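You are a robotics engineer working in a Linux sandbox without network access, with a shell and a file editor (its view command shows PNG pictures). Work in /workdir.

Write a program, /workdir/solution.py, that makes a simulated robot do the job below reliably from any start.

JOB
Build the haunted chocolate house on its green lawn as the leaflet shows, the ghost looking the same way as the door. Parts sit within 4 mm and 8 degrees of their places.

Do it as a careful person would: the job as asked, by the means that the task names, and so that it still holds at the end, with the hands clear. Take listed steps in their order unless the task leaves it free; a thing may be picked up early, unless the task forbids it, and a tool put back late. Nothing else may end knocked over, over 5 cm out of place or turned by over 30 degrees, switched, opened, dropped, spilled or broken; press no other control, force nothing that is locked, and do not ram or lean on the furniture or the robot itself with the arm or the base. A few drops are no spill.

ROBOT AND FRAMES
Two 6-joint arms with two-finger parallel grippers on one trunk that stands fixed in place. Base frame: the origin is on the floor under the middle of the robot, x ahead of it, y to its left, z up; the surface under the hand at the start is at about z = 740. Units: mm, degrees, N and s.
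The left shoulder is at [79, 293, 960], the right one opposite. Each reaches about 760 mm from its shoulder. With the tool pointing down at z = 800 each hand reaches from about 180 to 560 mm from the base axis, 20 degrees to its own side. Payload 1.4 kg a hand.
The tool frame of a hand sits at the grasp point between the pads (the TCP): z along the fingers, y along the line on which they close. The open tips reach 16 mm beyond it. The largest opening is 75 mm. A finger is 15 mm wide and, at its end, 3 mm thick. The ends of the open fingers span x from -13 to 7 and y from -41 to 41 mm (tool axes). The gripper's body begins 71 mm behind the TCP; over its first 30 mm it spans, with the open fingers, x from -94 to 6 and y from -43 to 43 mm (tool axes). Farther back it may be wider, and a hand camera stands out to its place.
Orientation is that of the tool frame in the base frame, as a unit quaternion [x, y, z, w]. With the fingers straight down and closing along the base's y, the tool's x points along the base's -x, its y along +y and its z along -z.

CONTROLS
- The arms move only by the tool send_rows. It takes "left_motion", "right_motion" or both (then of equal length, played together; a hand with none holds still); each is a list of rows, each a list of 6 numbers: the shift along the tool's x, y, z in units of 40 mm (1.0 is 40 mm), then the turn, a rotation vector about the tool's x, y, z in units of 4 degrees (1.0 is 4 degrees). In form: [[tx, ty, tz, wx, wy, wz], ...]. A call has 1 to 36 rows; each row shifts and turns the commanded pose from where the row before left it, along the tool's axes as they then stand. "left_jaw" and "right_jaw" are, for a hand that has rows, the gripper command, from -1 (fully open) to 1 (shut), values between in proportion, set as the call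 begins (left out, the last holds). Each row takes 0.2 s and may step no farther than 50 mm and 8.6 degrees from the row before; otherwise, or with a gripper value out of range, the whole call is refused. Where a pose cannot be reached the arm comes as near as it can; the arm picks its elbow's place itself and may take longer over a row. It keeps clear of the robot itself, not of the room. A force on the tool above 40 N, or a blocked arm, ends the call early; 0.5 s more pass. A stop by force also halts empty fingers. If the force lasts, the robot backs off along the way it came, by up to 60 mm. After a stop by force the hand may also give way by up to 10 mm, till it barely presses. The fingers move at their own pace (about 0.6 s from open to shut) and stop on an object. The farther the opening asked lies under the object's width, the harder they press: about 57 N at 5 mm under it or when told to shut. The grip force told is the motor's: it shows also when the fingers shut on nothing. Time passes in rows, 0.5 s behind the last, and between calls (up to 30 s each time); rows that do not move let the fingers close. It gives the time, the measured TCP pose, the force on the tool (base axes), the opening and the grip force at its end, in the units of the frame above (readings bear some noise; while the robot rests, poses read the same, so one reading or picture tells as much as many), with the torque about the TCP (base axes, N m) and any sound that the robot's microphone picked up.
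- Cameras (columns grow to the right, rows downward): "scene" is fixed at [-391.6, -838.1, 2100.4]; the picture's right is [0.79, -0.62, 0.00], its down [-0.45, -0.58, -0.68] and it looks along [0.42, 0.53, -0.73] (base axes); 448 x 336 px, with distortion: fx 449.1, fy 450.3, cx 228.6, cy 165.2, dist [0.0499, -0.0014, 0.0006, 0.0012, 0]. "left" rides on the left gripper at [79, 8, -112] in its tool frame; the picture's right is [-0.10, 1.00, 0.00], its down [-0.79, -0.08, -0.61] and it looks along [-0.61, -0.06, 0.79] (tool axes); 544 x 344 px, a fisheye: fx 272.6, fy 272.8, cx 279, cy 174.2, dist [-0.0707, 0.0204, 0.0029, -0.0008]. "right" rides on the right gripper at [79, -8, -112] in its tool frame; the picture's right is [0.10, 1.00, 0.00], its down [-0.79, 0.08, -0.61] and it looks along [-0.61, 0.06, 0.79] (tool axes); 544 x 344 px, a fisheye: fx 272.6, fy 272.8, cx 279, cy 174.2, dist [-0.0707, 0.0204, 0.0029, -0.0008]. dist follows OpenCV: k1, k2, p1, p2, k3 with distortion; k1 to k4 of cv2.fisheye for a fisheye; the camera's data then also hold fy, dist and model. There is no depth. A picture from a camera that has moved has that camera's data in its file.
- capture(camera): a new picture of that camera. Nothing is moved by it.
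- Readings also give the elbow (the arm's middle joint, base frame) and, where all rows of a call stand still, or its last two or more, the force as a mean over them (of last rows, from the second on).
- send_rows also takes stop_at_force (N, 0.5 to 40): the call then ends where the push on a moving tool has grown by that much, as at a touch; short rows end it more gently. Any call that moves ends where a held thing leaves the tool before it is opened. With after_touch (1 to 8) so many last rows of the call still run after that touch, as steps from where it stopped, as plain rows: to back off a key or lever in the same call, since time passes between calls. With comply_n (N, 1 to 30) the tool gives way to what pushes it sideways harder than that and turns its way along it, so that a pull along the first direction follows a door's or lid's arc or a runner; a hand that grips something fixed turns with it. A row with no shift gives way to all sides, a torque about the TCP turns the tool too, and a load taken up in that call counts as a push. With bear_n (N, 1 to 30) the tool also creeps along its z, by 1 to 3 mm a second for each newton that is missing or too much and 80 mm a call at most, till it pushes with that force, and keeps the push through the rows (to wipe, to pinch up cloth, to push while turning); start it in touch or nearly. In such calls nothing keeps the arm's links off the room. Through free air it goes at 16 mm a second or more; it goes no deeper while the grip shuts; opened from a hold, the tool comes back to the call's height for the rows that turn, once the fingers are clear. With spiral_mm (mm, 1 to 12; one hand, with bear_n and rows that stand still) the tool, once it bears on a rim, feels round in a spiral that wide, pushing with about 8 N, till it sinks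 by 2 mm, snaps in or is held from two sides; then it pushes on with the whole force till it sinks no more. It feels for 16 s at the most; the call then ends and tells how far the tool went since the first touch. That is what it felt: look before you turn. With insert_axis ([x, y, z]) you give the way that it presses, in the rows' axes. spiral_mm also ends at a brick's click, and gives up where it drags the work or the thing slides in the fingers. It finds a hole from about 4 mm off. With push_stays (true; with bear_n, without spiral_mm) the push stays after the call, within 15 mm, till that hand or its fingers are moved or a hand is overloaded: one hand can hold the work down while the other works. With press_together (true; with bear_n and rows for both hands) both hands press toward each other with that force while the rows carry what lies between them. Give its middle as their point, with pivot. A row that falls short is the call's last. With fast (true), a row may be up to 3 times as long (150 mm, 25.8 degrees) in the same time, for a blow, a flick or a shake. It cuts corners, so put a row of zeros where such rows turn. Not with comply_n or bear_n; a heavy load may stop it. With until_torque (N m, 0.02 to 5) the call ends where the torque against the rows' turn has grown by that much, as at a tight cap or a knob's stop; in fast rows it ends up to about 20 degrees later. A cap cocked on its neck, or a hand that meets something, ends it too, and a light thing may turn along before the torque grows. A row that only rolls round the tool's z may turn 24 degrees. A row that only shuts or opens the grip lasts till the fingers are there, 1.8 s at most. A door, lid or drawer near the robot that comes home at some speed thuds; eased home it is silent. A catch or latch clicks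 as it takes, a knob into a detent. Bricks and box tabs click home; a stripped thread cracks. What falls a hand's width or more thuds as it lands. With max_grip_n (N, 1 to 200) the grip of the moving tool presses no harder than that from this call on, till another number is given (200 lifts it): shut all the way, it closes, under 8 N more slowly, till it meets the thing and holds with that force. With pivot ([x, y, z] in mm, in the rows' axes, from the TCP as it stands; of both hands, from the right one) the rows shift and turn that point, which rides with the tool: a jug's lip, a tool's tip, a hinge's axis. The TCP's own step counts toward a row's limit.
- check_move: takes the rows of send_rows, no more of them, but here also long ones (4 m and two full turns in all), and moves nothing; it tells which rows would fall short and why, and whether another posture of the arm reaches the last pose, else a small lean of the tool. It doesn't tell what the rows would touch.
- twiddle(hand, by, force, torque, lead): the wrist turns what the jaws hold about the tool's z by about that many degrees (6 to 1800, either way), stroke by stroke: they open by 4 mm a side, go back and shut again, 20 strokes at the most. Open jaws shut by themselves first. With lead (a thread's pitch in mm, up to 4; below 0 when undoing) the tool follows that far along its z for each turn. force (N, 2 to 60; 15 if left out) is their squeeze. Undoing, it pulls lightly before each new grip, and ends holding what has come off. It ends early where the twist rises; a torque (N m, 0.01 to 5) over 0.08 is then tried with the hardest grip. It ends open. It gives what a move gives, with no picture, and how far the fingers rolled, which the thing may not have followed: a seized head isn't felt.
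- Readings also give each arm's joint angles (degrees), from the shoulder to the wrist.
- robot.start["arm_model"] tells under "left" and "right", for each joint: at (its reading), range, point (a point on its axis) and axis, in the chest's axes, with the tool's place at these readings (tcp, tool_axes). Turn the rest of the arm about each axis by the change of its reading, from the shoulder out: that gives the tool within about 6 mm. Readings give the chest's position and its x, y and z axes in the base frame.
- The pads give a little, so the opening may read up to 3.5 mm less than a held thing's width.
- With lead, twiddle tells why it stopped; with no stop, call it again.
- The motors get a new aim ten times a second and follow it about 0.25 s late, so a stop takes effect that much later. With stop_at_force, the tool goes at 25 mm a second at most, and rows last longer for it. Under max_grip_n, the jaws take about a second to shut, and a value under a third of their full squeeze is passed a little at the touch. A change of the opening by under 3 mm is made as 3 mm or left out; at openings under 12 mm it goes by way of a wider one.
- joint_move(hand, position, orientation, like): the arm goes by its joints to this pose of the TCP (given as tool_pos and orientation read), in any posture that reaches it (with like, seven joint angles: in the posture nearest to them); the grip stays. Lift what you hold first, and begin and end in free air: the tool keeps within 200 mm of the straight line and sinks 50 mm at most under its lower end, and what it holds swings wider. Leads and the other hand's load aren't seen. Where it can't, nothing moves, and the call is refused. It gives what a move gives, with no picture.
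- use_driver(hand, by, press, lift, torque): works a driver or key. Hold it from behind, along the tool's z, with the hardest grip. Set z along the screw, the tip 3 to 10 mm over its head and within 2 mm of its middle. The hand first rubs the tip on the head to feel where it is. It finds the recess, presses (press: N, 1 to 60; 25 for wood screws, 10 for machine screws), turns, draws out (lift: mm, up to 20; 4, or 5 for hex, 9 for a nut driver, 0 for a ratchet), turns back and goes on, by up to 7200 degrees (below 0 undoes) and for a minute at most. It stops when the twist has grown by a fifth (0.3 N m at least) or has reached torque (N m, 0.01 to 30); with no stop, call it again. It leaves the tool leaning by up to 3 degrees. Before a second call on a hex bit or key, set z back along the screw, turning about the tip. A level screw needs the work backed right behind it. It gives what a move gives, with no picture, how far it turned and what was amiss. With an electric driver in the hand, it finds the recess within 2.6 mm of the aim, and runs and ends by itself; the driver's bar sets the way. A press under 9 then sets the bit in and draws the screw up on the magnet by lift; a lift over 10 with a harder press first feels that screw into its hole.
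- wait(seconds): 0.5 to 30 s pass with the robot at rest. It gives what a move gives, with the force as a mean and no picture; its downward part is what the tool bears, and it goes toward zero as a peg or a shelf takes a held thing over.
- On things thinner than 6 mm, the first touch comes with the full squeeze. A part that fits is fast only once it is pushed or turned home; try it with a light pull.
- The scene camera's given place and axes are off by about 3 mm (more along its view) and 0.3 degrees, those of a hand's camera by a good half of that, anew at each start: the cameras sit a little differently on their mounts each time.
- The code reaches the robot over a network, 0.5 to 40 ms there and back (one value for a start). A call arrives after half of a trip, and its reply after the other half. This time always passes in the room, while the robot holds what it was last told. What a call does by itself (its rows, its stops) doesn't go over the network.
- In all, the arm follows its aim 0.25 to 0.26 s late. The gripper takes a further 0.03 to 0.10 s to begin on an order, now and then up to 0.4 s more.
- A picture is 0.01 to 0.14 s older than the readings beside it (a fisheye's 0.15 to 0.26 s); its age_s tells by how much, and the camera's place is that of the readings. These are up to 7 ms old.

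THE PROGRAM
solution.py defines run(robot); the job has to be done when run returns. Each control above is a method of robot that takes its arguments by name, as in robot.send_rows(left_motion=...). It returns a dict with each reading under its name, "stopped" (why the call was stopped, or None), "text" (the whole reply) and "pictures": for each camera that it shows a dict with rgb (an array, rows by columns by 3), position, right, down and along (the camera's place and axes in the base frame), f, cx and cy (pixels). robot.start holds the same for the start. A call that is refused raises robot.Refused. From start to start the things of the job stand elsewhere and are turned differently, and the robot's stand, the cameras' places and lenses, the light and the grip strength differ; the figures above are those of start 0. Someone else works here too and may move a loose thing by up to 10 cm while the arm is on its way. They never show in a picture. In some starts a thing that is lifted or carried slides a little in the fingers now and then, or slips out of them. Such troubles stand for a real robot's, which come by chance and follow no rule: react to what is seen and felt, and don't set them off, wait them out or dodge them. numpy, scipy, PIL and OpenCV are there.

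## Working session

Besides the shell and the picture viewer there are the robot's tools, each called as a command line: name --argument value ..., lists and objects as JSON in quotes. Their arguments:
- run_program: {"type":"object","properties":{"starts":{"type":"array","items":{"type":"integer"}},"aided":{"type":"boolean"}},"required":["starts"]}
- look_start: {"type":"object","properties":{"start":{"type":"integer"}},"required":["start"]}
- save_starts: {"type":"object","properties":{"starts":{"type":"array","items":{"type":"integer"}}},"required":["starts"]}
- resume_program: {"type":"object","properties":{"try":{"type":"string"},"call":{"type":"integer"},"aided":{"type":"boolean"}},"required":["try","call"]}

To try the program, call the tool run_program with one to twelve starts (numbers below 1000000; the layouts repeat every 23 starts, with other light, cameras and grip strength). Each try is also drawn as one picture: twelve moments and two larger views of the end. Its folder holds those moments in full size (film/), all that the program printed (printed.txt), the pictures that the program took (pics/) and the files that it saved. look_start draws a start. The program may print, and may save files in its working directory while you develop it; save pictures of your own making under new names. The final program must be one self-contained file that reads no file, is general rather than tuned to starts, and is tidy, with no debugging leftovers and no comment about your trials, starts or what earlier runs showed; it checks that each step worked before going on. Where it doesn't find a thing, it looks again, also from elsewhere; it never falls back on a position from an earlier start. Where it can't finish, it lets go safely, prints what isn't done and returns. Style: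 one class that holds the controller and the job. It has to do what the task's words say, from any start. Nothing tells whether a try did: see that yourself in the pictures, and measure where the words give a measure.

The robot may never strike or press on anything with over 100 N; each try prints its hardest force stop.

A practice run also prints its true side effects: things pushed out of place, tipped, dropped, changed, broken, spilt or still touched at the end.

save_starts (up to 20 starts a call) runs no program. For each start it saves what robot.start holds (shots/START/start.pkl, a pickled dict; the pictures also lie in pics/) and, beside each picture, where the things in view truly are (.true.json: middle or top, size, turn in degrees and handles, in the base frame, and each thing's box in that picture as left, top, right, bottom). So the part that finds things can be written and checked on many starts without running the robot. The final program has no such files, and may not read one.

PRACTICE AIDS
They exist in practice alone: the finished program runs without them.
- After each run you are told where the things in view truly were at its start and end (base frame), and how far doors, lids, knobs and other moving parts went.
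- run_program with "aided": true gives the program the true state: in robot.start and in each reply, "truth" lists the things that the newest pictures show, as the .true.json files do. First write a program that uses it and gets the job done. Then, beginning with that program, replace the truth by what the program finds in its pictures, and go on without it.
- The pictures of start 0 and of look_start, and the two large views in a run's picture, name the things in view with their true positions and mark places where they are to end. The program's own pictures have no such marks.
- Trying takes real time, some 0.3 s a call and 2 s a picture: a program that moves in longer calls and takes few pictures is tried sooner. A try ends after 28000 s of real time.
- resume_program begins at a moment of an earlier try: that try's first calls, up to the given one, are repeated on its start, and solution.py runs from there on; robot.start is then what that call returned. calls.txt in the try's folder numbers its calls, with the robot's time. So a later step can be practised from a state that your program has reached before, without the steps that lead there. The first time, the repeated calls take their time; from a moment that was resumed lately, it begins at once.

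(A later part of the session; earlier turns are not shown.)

View /tmp/m.png

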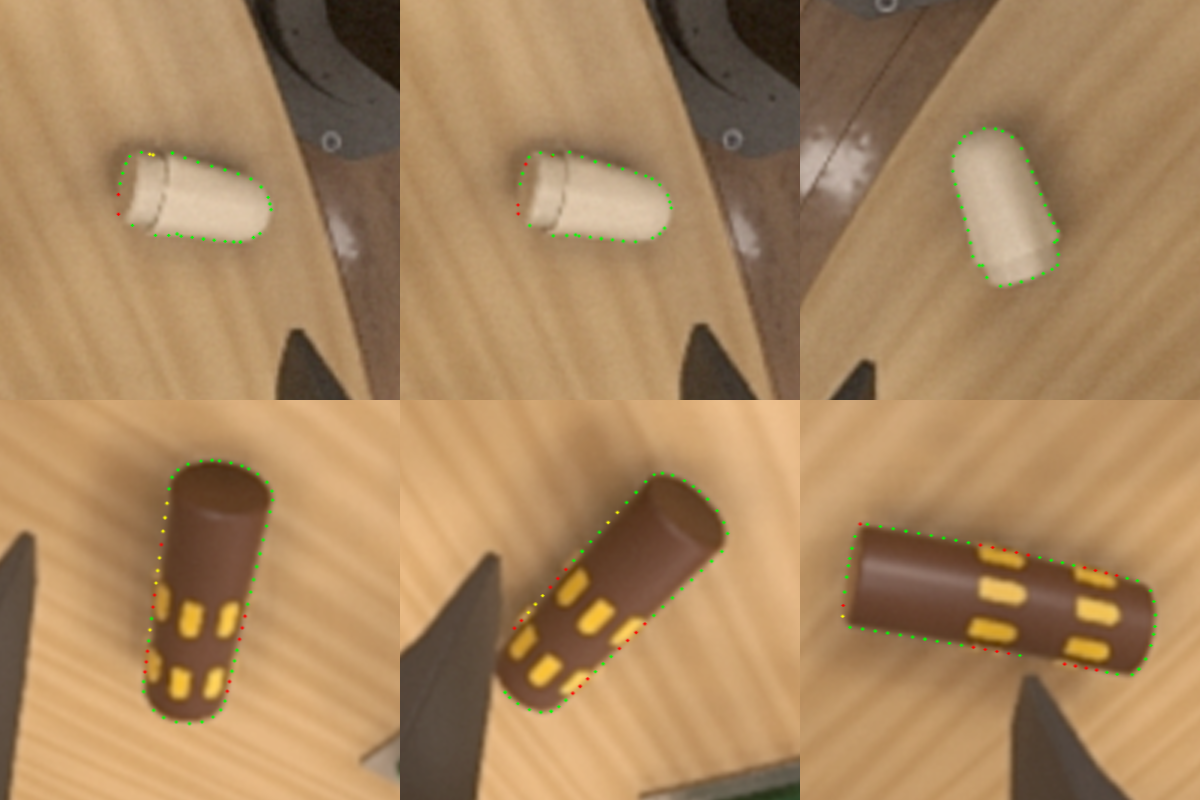

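```bash
cd /workdir && export OMP_NUM_THREADS=1 OPENBLAS_NUM_THREADS=1; python3 - <<'E'
from ed import F
F('p2').cut("    def lies_shown(self, thing, views):","    def find_edge(self, views):",'''    @staticmethod
    def colour_match(thing, clues, poses):
        """How much of what is not yet explained in some views a part would explain at these poses; about 1 at best."""
        (points, normals, colours), scores = surface(thing.kind), 0
        for clue in clues:
            local = clue.camera @ poses.astype(np.float32)
            seen = apply(local, points)
            depth = length(seen)
            area = -np.einsum('npk,npk->np', normals @ local[:, :3, :3].swapaxes(1, 2), seen) / depth ** 3
            column, row = np.moveaxis((to_pixels(clue.lens, seen) / 3).astype(int), -1, 0)
            row, column = row.clip(0, len(clue.depth) - 1), column.clip(0, len(clue.depth[0]) - 1)
            odds = clue.odds[colours, row, column]
            gains = odds * (clue.colour[row, column] != colours) - 0.4 * (1 - odds)
            scores += (gains * area.clip(0) * clue.framed[row, column] * (depth < clue.depth[row, column] + 4)).mean(1)
        return scores * 4e5 / len(clues)

    def lies_shown(self, thing, clues):
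        """Poses of any kind at which a part's colours show best, with their scores; by random search."""
        middle, radius, random = thing.shape.middle, thing.shape.radius, np.random.default_rng(thing.attempts)

        def rated(middles, attitudes):
            """The poses, none of them sunk into the table, and their scores."""
            poses = np.tile(np.eye(4), (len(middles), 1, 1))
            poses[:, :3, :3], poses[:, :3, 3] = attitudes, middles - attitudes @ middle
            height = apply(poses, thing.shape.corners)[..., 2].min(1) - TABLE
            poses[:, 2, 3] -= height.clip(max=0)
            return poses, self.colour_match(thing, clues, poses) * (1 - height.clip(0) / 400)

        grid = table_grid(((self.edge, WORK_AREA[0][1]), WORK_AREA[1]), 8)[:, None] + np.outer([8, 25, 50, 90], [0, 0, 1])
        glow, found = 0, []
        for clue in clues:
            news = sum(clue.odds[colour] * (clue.colour != colour) for colour in set(surface(thing.kind)[2])) * clue.framed
            news = cv2.blur(news, (int(radius / 5),) * 2)
            glow += np.sqrt(sample(news, to_pixels(clue.lens, apply(clue.camera, grid)) / 3).clip(0))
        for _ in range(3):
            spot = grid.reshape(-1, 3)[glow.argmax()]
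            glow[length((grid - spot)[..., :2]) < 1.5 * radius] = 0
            rests = turn(Z, random.uniform(0, 360, 2000)) @ turn(X, random.choice([0, 90, 90, -90], 2000))
            attitudes = np.vstack([rests, MEETINGS[:2000]])[:, :3, :3]
            poses, scores = rated(spot + random.normal(size=(len(attitudes), 3)) * (3 + radius / 6), attitudes)
            found += zip(scores, poses)
        seeds = np.array([pose for _, pose in distinct(thing, found, 0.6 * radius, 30)])
        for stride in np.geomspace(0.2, 0.015, 20):
            steps = random.normal(size=(len(seeds), 50, 6)) * stride * (np.arange(50) > 0)[:, None]
            turns = Rotation.from_rotvec(1.3 * steps[..., 3:].reshape(-1, 3)).as_matrix()
            poses, scores = rated((apply(seeds, middle[None]) + 0.7 * radius * steps[..., :3]).reshape(-1, 3),
                                  turns @ seeds[:, :3, :3].repeat(50, 0))
            chosen = scores.reshape(-1, 50).argmax(1) + 50 * np.arange(len(seeds))
            seeds = poses[chosen]
        return distinct(thing, zip(scores[chosen], seeds), 0.4 * radius, 8)

    def seek_fallen(self, thing, views):
        """Finds a part in these views, however it lies. It stays unknown unless two views show its outline well."""
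        clues, about = [self.clues(view) for view in views], adjoint(shift(*thing.shape.middle))
        guesses, blank = self.lies_shown(thing, clues), self.remember()
        best = 0.0, blank
        for _, pose in guesses:
            self.reset(thing, None, pose, about @ spread(3, 3, 3, 8, 8, 8 * (thing.kind not in ROUND)) @ about.T)
            ranked = self.facing(thing, views)
            support = self.confirm(thing, ranked + ranked[:1])
            if len(ranked) >= 2 and support > 0.5:
                merit = support + self.colour_match(thing, clues, thing.pose[None])[0] / max(guesses[0][0], 0.1)
                best = max(best, (merit, self.remember()), key=lambda entry: entry[0])
            self.restore(blank)
        return self.settle_on(thing, best[1])

''')
F('p1').sub("def surface(kind, count=200):","@functools.lru_cache(maxsize=None)\ndef surface(kind, count=200):")
F('p2').sub("thing.face, thing.missed = np.zeros(len(FACINGS)), thing.pose is None","thing.face, thing.missed = np.zeros(len(FACINGS)), False")
# ---- p3
F('p3').sub("""            return axes @ spread(6, 6, 0, 0, 0, 0 if thing.kind in ROUND else 4) @ axes.T
        if self.in_hand(thing):
            axes = adjoint(np.linalg.inv(thing.pose))
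            return axes @ spread(1.5, 0.3, 1.5, 0.3, 4, 0.3) @ axes.T + spread(0, 0, 4, 0, 0, 0)""",
"""            return axes @ spread(6, 6, 0, 0, 0, 0 if thing.kind in ROUND and self.upright(thing) else 4) @ axes.T
        if self.in_hand(thing):
            axes, pinched = adjoint(np.linalg.inv(thing.pose)), self.holder().grasp.pinch
            return axes @ spread(1.5, 0.3, 1.5, 0.3 + 2 * pinched, 4, 0.3 + 2 * pinched) @ axes.T + spread(0, 0, 4, 0, 0, 0)""")
F('p3').sub("""    def in_hand(self, thing):""","""    def upright(self, thing):
        return self.place(thing)[2, 2] > 0.98

    def in_hand(self, thing):""")
F('p3').sub("""    def strain(self, thing, poses,""",'''    def pinches(self, thing):
        """The pinches that suit a part as it lies, each drawn back till the fingertips clear what is under it."""
        pose, pinches = self.place(thing), []
        trays = [(tray.shape, tray.pose) for tray in (self.lawn, self.block) if tray.pose is not None]
        level = np.degrees(np.arctan2(-pose[2, 0], pose[2, 1]))
        rolls = turn(Z, level + np.arange(0, 180, 30) if thing.kind in ROUND else [0])
        for (point, line, width), roll in itertools.product(PINCHES[thing.kind], rolls):
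            frame = roll @ shift(*point)
            frame[:3, :3] = frame[:3, :3] @ Rotation.align_vectors([line], [(0, 1, 0)])[0].as_matrix()
            tools = pose @ frame @ (turn(Y, np.arange(0, 360, 10))[:, None] @ turn(Z, [0, 180])).reshape(-1, 4, 4)
            tools, edges = tools[tools[:, 2, 2] < -0.5], width > 10 and thing.kind not in ROUND
            backs = (3.3 - hand_room(tools, width + 6, trays)).clip(0) / -tools[:, 2, 2] if len(tools) else ()
            for tool, back in zip(tools, backs):
                tool = tool @ shift(z=-back)
                if back < (21 if edges else 10) and hand_room(tool, width + 3, self.bulk(thing, pose), floor=False) > 0:
                    cost = (8 if edges else 4) * (1 + tool[2, 2]) + length((point - thing.shape.middle)) / 40
                    pinches.append(Record(point=point, pose=between(pose, tool), width=width, spare=24, cost=cost,
                                          failures=0, pinch=True, sink=4.0 * (back > 11)))
        return pinches

    def meeting(self, giver, thing, hold):
        """The best plan for the other hand to take over a part that is held so; None if there is none."""
        taker, aloft, obstacles = self.arms[OTHER[giver.hand]], shift(z=2 * TABLE), self.obstacles(thing)

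        def hand(grasp):
            parts = grown([(LINKS[6], aloft @ grasp.pose), (GRIPPER_BODY, aloft @ grasp.pose)], ARMS_APART - 3)
            return parts + [(gripper(round(grasp.width)), aloft @ grasp.pose)]

        givings = self.joints_for(giver, MEETINGS[:, None] @ WITHDRAWAL[[0, -1]])
        giver_rooms = joint_room(givings).min(1)
        tools, givings, giver_rooms = (values[giver_rooms > 6] for values in (MEETINGS, givings, giver_rooms))
        beneath = distances(obstacles, tools[:, :3, 3] * [1, 1, 0] + [0, 0, TABLE + 10]).clip(0)
        efforts = (tools[:, 2, 3] - TABLE) / 100 - beneath / 40 + length(givings[:, 0] - READY) / 200
        costs = np.array([grasp.cost + grasp.failures for grasp in thing.grasps])
        if thing.kind not in LOOSE:
            costs += np.min([(self.grasp_costs(thing, goal) + 10 / (rooms - 4).clip(0.1)).clip(max=12)
                             for goal in self.place(thing.base) @ self.seats(thing)
                             for rooms in [joint_room(self.joints_for(taker, goal @ self.grasp_poses(thing)))]], 0)
        load, plans = apply(np.linalg.inv(hold.pose), SKINS[thing.kind]), []
        for index in np.argsort(costs)[:250]:
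            grasp = thing.grasps[index]
            gap, ways = min(grasp.width + min(16, grasp.spare), OPEN), aloft @ grasp.pose @ WITHDRAWAL
            apart = hand_room(ways, gap, hand(hold)).min()
            if apart < 3 or hand_room(ways, gap, self.bulk(thing, aloft)).min() < 1:
                continue
            apart = min(apart, 12, hand_room(aloft @ hold.pose @ WITHDRAWAL, hold.width + 12, hand(grasp)).min())
            takings = self.joints_for(taker, tools[:, None] @ between(hold.pose, grasp.pose) @ WITHDRAWAL[[0, -1]])
            rooms = np.minimum(giver_rooms, joint_room(takings).min(1))
            totals = costs[index] + 12 / max(apart, 1) + efforts + 30 / rooms.clip(0.1)
            for k in np.argsort(totals)[:8] if apart >= 3 else ():
                links = [grown(self.body(arm, joints[k, 0])[:3], ARMS_APART) for arm, joints in ((giver, givings), (taker, takings))]
                if rooms[k] > 6 and min(self.clearance(giver, givings[k], OPEN, obstacles + links[1], load).min(),
                                        self.clearance(taker, takings[k], OPEN, obstacles + links[0]).min()) > 22:
                    plans.append(Record(arm=taker, thing=thing, grasp=grasp, gap=gap, posture=givings[k, 0], cost=totals[k]))
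                    break
            if len(plans) >= 10:
                break
        return min(plans, key=lambda plan: plan.cost, default=None)

    def rescue(self, thing):
        """The best plan to pinch a fallen part so that the other hand can take it over; None if there is none."""
        pose, options, plans = self.place(thing), [], []
        chance = np.random.default_rng(thing.attempts)
        for arm, pinch in itertools.product(self.arms.values(), self.pinches(thing)):
            room = joint_room(self.joints_for(arm, np.array([shift(z=z) for z in (0, 2 * RISE)]) @ pose @ pinch.pose)).min()
            if room > 3:
                options.append((pinch.cost + 8 / room + 0.5 * chance.random(), arm, pinch))
        for cost, arm, pinch in sorted(options, key=lambda option: option[0])[:120]:
            if sum(plan.arm is arm for plan in plans) < 3:
                start = self.berth(arm, thing, pose, pinch, False)
                meeting = start and self.meeting(arm, thing, pinch)
                if meeting:
                    plans.append(Record(arm=arm, thing=thing, grasp=pinch, gap=start.gap, way=start.empty,
                                        cost=cost + start.cost + meeting.cost))
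        return min(plans, key=lambda plan: plan.cost, default=None)

    @staticmethod
    def grasp_poses(thing):
        return np.array([grasp.pose for grasp in thing.grasps])

    def strain(self, thing, poses,''')
F('p3').sub("""        grasps, options = thing.grasps, []
        poses = np.array([grasp.pose for grasp in grasps])
""","""        grasps, poses, options = thing.grasps, self.grasp_poses(thing), []
""").sub("        grasps = np.array([grasp.pose for grasp in thing.grasps])\n        useful","        grasps = self.grasp_poses(thing)\n        useful")
F('p3').sub("plans.append(Record(arm=arm, thing=thing, grasp=grasps[k], start=ends[1], cost=cost))","plans.append(Record(arm=arm, thing=thing, grasp=grasps[k], gap=ends[1].gap, way=ends[1].empty, cost=cost))")
F('p1').sub("UNSEEN_LEAFLET =","GRIPPER_BODY = dark(gripper_bodies(0.0)[:1])\nUNSEEN_LEAFLET =")
F('p3').sub("""            if self.reply['stopped'] or 'out of reach' in self.reply['text']:
                arm.command = tool
                raise RuntimeError('the arm was stopped')
""","""            stopped = self.reply['stopped'] or 'out of reach' in self.reply['text']
            if stopped:
                arm.command = tool
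            self.check_hold(arm)
            if stopped:
                raise RuntimeError('the arm was stopped')
""")
F('p3').sub("""        postures = self.straight(arm, tool, raised, 0.25) + self.straight(arm, raised, end, 0.5)
""","""        if way or joint_room(self.joints_for(arm, np.array([raised, end]))).min() > 0:
            postures = self.straight(arm, tool, raised, 0.25) + self.straight(arm, raised, end, 0.5)
        else:
            postures = self.paced(arm, np.array([start, start - [0, 6, 0, 0, 0, 0]]), 0.4)
""")
# ---- p4
F('p4').cut("    def find(self, thing):","    def inspect(self",'''    def find(self, thing):
        """Looks for a thing that is not where it was: first near its last place, then all over the table."""
        last = thing.dropped if thing.dropped is not None else self.place(thing)[:2, 3] if self.known(thing) else None
        spots = [] if last is None else [(*last, heading) for heading in (0, 80, -80)]
        views, studied = [], []
        for x, y, heading in spots + [(x, y, heading + swing) for swing in (25, -25) for x, y, heading in SURVEY]:
            view = self.look_at((x, y, TABLE), 400 if thing is self.lawn else 330, heading)
            views = views[-2:] + [view] if view else views
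            if view and (self.stays(view, thing) or thing.dropped is None and thing.kind in LOOSE + TRAYS and self.seek(thing, views)
                         or len(views) == 3 and thing.kind not in TRAYS and self.study(thing, views, studied)):
                thing.dropped, thing.missed = None, False
                return True
        return False

    def stays(self, view, thing):
        """Whether a view shows a thing where it was last known to be."""
        if thing.pose is None or thing.parent is None and (thing.missed or thing.dropped is not None):
            return False
        self.track(view, thing)
        return thing.support >= 0.65 and thing.shown >= 12

    def study(self, part, views, studied):
        """Looks closely at a spot where these views show a part's colours, unless it has been studied already.

        Returns whether the part was found there.
        """
        part.parent = part.pose = None
        score, pose = self.lies_shown(part, [self.clues(view) for view in views])[0]
        self.take_readings(self.reply)
        spot = apply(pose, part.shape.middle)[0]
        if score < 0.12 or any(length(spot - other) < 30 for other in studied):
            return False
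        studied.append(spot)
        close = [self.look_at(spot, 170 + 1.2 * part.shape.radius, heading, 8) for heading in (-110, 0, 110)]
        close = [view for view in close if view]
        if not self.seek_fallen(part, (views + close)[-3:]):
            return False
        if self.upright(part) and part.pose[2, 3] < TABLE + 3:
            self.suppose(part, on_table(part.pose), 1.5)
        return True

''')
F('p2').sub('''def table_grid(area, stride):''','''def on_table(pose):
    """The nearest pose that stands upright on the table."""
    return shift(*pose[:2, 3], TABLE) @ turn(Z, np.degrees(np.arctan2(pose[1, 0], pose[0, 0])))


def table_grid(area, stride):''')
F('p4').cut("    def root(self, thing):","    def look_holding(self",'''    def root(self, thing):
        return thing if thing.parent is None or self.in_hand(thing) else self.root(thing.parent)

    def nudged(self, thing):
        """Allows for a small shift of whatever a thing stands in."""
        if thing is not None:
            self.loosen(self.root(thing), spread(1, 1, 0, 0, 0, 0.5))

    def take(self, plan):
        """Goes to a thing step by step, making sure that it is still there, and grips it."""
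        arm, thing, grasp, way, giver = plan.arm, plan.thing, plan.grasp, plan.way, self.holder()
        root, planned = self.root(thing), self.place(thing) @ grasp.pose

        def aim(share):
            tool = self.place(thing) @ grasp.pose
            change = as_step(between(planned, tool))
            if root.missed or length(change[:3]) > 16 or length(change[3:]) > 8:
                raise RuntimeError(f'the {root.kind} is not where it was')
            return shift(*(share * way)) @ tool @ shift(z=grasp.sink * (share == 0))

        def failure(words):
            self.loosen(root, self.slack(root))
            for other in thing.grasps:
                other.failures += 0.7 * (other.point == grasp.point) + 0.3 * (other is grasp)
            return RuntimeError(f'the fingers {words} the {thing.kind}')

        self.travel(arm, self.joints_for(arm, aim(1)), plan.gap, alone=not giver)
        self.look(arm)
        above = ((apply(self.place(thing), thing.shape.corners) - planned[:3, 3]) @ unit(way)).max() + 23
        tolerance = 1.2 if grasp.sink else 4, (plan.gap - grasp.width) / 8, 4
        self.lead(arm, lambda: aim(np.clip(above / length(way), 0.1, 0.8)), tolerance)
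        lag = self.slide(arm, aim(0), 0.3, pressing=True)
        if length(lag[:3]) > 5 + grasp.sink:
            raise failure('met')
        self.look(arm)
        if length(between(aim(0), self.place(arm.tool))[:3, 3]) > 6 + grasp.sink / 2:
            raise failure('are not at')
        self.play(arm, [self.posture(arm)], 0.0, pressing=True, max_grip_n=DRAG_GRIP if thing.kind in TRAYS else GRIP)
        self.nudged(None if giver else thing.parent)
        if not -4.5 < arm.gap - grasp.width < 4:
            self.play(arm, [self.posture(arm)], plan.gap, pressing=True)
            raise failure('missed')
        thing.origin = None if giver else (thing.parent, thing.pose)
        self.hand_over(thing, arm.tool)
        arm.held, arm.grasp = thing, grasp
        if giver:
            giver.held = None
        loose = np.array([1, 0, 1, grasp.pinch, 1, thing.kind in ROUND or grasp.pinch])
        thing.pose = as_pose(as_step(thing.pose @ grasp.pose) * loose) @ np.linalg.inv(grasp.pose)
        axes = adjoint(np.linalg.inv(thing.pose))
        self.renew(thing, axes * loose @ np.linalg.inv(axes), axes @ spread(0.6, 0.4, 0.6, 0.6, 0.7, 0.6) @ axes.T)

    def pass_over(self, giver):
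        """Offers the pinched part to the other hand, which takes it by a proper grasp."""
        thing = giver.held
        self.leave(giver)
        self.loosen(thing, self.slack(thing))
        self.look(giver)
        plan = self.meeting(giver, thing, self.present_grasp(giver))
        if not plan:
            return self.put(giver, None, [])
        self.travel(giver, plan.posture)
        self.loosen(thing, self.slack(thing))
        self.look(giver)
        plan.way = (self.place(thing) @ plan.grasp.pose)[:3, :3] @ WITHDRAWAL[-1, :3, 3]
        try:
            self.take(plan)
        except RuntimeError:
            plan.grasp.failures += 1
            self.withdraw(plan.arm)
            raise
        self.play(giver, [self.posture(giver)], min(giver.grasp.width + 12, OPEN), pressing=True)
        self.withdraw(giver)
        self.loosen(thing, self.slack(thing) / 4)
        self.look(giver)
        self.park(giver)

    def withdraw(self, arm):
        """Draws an empty hand straight back if it is near the other one."""
        near = length(self.place(arm.tool)[:3, 3] - self.place(self.arms[OTHER[arm.hand]].tool)[:3, 3])
        if near < 90:
            self.relax(arm)
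            self.slide(arm, self.place(arm.tool) @ shift(z=min(near / 2 - 85, -45)), 0.4)

    @staticmethod
    def present_grasp(arm):
        return Record(pose=np.linalg.inv(arm.held.pose), width=arm.grasp.width, spare=arm.grasp.spare)

    def check_hold(self, arm):
        """Makes sure that what a hand holds is still between its fingers. A plate may fall back into its slot."""
        thing = arm.held
        if thing and arm.gap < arm.grasp.width - min(5.5, 0.7 * arm.grasp.width):
            self.hand_over(thing, None)
            arm.held, thing.missed = None, True
            if thing.kind not in TRAYS:
                thing.dropped = apply(thing.pose, thing.shape.middle)[0, :2]
                racked = thing.origin and thing.origin[0] is self.block
                self.reset(thing, *(thing.origin if racked else (None, None)), spread(0.5, 0.5, 0.5, 2, 1, 0.5))
            raise RuntimeError(f'the {thing.kind} slipped out')

''')
F('p4').sub("""        thing = arm.held
        self.check_hold(arm)
        self.loosen(thing, self.slack(thing) / (30""","""        thing = arm.held
        self.loosen(thing, self.slack(thing) / (30""")
F('p4').sub("""        self.leave(arm)
        self.check_hold(arm)
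        grasp =""","""        self.leave(arm)
        grasp =""")
F('p4').sub("""        watched = bool(self.watcher and self.look(self.watcher)) and thing.shown >= 20 and thing.support > 0.5
        self.look(arm, trusting=watched and not self.lawn.missed)
""","""        watched = bool(self.watcher and self.look(self.watcher)) and thing.shown >= 20 and thing.support > 0.5
        self.look(arm, trusting=watched and not self.lawn.missed)
        self.check_hold(arm)
""")
F('p4').sub("""        self.attempt(self.play, arm, [self.posture(arm)], gap, True)
        self.hand_over(thing, base)
""","""        self.attempt(self.play, arm, [self.posture(arm)], gap, True)
        if not arm.held:
            return
        self.hand_over(thing, base)
""")
F('p4').sub("""        else:
            heading = np.degrees(np.arctan2(thing.pose[1, 0], thing.pose[0, 0]))
            self.suppose(thing, shift(*thing.pose[:2, 3], TABLE) @ turn(Z, heading), np.eye(4), 3.0)
""","""        elif self.upright(thing):
            self.suppose(thing, on_table(thing.pose), 3.0)
        else:
            self.loosen(thing, self.slack(thing))
""")
F('p4').sub("""            base, stands = None, self.stands(arm.held)
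            rooms""","""            base, stands = None, np.array([arm.held.origin[1]]) if arm.grasp.pinch else self.stands(arm.held)
            rooms""")
F('p4').sub("""                finally:
                    self.let_go(arm)""","""                finally:
                    if arm.held:
                        self.let_go(arm)""")
F('p4').cut("    def advance(self, part):","    def parts_left(self):",'''    def advance(self, part):
        """Does the next move that brings a part nearer to its place."""
        arm = self.holder()
        for thing in (self.lawn,) if arm else (self.lawn, part if part.dropped is not None else self.root(part)):
            if (thing.pose is None or thing.missed or thing.dropped is not None) and not self.find(thing):
                part.attempts += 5
                raise RuntimeError(f'the {thing.kind} is not to be seen')
        if arm:
            unsure = arm.held.kind == 'ghost' and arm.held.face.max() < 0.5
            return self.pass_over(arm) if arm.grasp.pinch else self.put(arm, arm.held.base, [] if unsure else self.seats(arm.held))
        for cover in self.parts:
            if cover.kind == COVERS.get(part.kind) and cover.parent is cover.base and part.parent is part.base:
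                return self.hand_on(cover, self.place(cover.base) @ self.seats(cover))
        upright = self.upright(part)
        if upright and (len(self.family(self.lawn)) == 1 and self.shift_lawn() or 'gable' not in part.kind and self.put_block_back()):
            return
        if part.kind == 'ghost' and upright:
            self.find_face(part)
        goals = self.place(part.base) @ self.seats(part)
        plan = (upright or part.kind != 'ghost') and self.plan(part, [self.place(part)], goals)
        if plan and (upright or plan.cost < 14):
            self.take(plan)
            self.put(plan.arm, part.base, self.seats(part))
        elif not upright:
            plan = self.rescue(part) or plan
            if not plan:
                raise RuntimeError(f'no hand can pick up the {part.kind}')
            self.take(plan)
            part.face = np.zeros(len(FACINGS))
        elif not (part.parent is self.block and self.draw_block_near() or part.kind not in LOOSE and self.shift_lawn()):
            self.hand_on(part, goals)

''')
F('dev').sub("'gap', plan.start.gap","'gap', plan.gap, 'pinch' * plan.grasp.pinch, 'sink' * bool(plan.grasp.sink), 'over' * bool(s.holder())")
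F('dev').sub("""    def lies_shown(s, thing, views):
        out = super().lies_shown(thing, views)
        s.scores = [g[0] for g in out]
""","""    def rescue(s, thing):
        t = time.time()
        s.checkpoint('rescue')
        plan = super().rescue(thing)
        s.say('RESCUE', thing.kind, plan and plan.cost, '%.1fs' % (time.time() - t))
        return plan

    def lies_shown(s, thing, views):
        out = super().lies_shown(thing, views)
        s.scores = [g[0] for g in out]
        s.say('  colours', thing.kind, '%.2f' % s.scores[0], apply(out[0][1], thing.shape.middle)[0])
""")
E
cat pt.py | head -50; grep -n "start\.\(gap\|empty\)" src/*.py
```

```text
# planning-only test with a kinematic fake robot and true poses
import pickle,sys,time,os
for f in ('p1','p2','p3','p4'):
    src=(src if f!='p1' else '')+open(f'src/{f}.py').read()
open('/tmp/sol_pt.py','w').write(src); exec(compile(src,'/tmp/sol_pt.py','exec'))
from truth import truth
np.set_printoptions(precision=1,suppress=True,linewidth=200)
NAMES={'chocolate lawn':'lawn','slotted block':'block','purple roof':'roof','round tower':'tower','purple spire':'spire','chocolate ghost':'ghost','chocolate pumpkin':'pumpkin','leaflet':'leaflet'}
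def tpose(t): return shift(t['centre'][0],t['centre'][1],t['foot_top_z'][0])@turn(Z,t['yaw'])
EDGE=[180,280,180,280,180,280,230,280,230,180,180,330,180,330,280,180,280,280,230,230,180,330,180]
class Fake:
    Refused=ValueError
    def __init__(s,st):
        s.start=pickle.load(open(f'shots/{st}/start.pkl','rb'));s.d=dict(s.start);s.t=0;s.calls=0;s.d['stopped']=None;s.d['text']=''
        s.T={}
        for h in SIDE:
            s.T[h]=shift(*s.d[h+'_tool_pos']);s.T[h][:3,:3]=Rotation.from_quat(s.d[h+'_orientation']).as_matrix()
    def send_rows(s,**k):
        s.calls+=1
        for h in SIDE:
            if h+'_motion' not in k: continue
            for r in k[h+'_motion']:
                r=np.array(r)*ROW
                assert length(r[:3])<50 and length(r[3:])<8.6,r
                s.T[h]=s.T[h]@as_pose(r);s.t+=.2
                q=arm_joints(h,s.T[h])
                if not joint_room(q)>-2: print('   BAD',h,q)
            s.t+=.5
            s.d[h+'_tool_pos']=s.T[h][:3,3];s.d[h+'_orientation']=Rotation.from_matrix(s.T[h][:3,:3]).as_quat()
            if h+'_jaw' in k: s.d[h+'_finger_gap']=s.width-.5 if k[h+'_jaw']>.99 else (1-k[h+'_jaw'])*37.5
        return dict(s.d)
class B(Builder):
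    pics=0
    def look(s,arm,trusting=False):
        if not s.resting: s.robot.t+=.5;s.resting=True
        s.pics+=1
        return 1
    def track(s,view,th): th.shown,th.support=50,.9
    def find_face(s,g): g.face[90]=5
    def try_fit(s,*a): return .9
    def find_edge(s,views): s.edge=EDGE[s.st]+4
    def watch(s,arm,goal,ways):
        super().watch(arm,goal,ways)
        if s.watcher:
            d = s.place(s.watcher.camera)[:3, 3] - apply(goal, arm.held.shape.middle)[0]
            s.w.append('%s%.0f/%.1f'%(arm.held.kind[:2],length(d),abs(unit(d) @ (goal @ np.linalg.inv(arm.held.pose))[:3, 1])))
        else: s.w.append(arm.held.kind[:2]+'NONE')
    def make_view(s,*a): return 1
    def calibrate(s,*a): pass
    def seek(s,th,views):
src/p3.py:289:                    plans.append(Record(arm=arm, thing=thing, grasp=pinch, gap=start.gap, way=start.empty,
```

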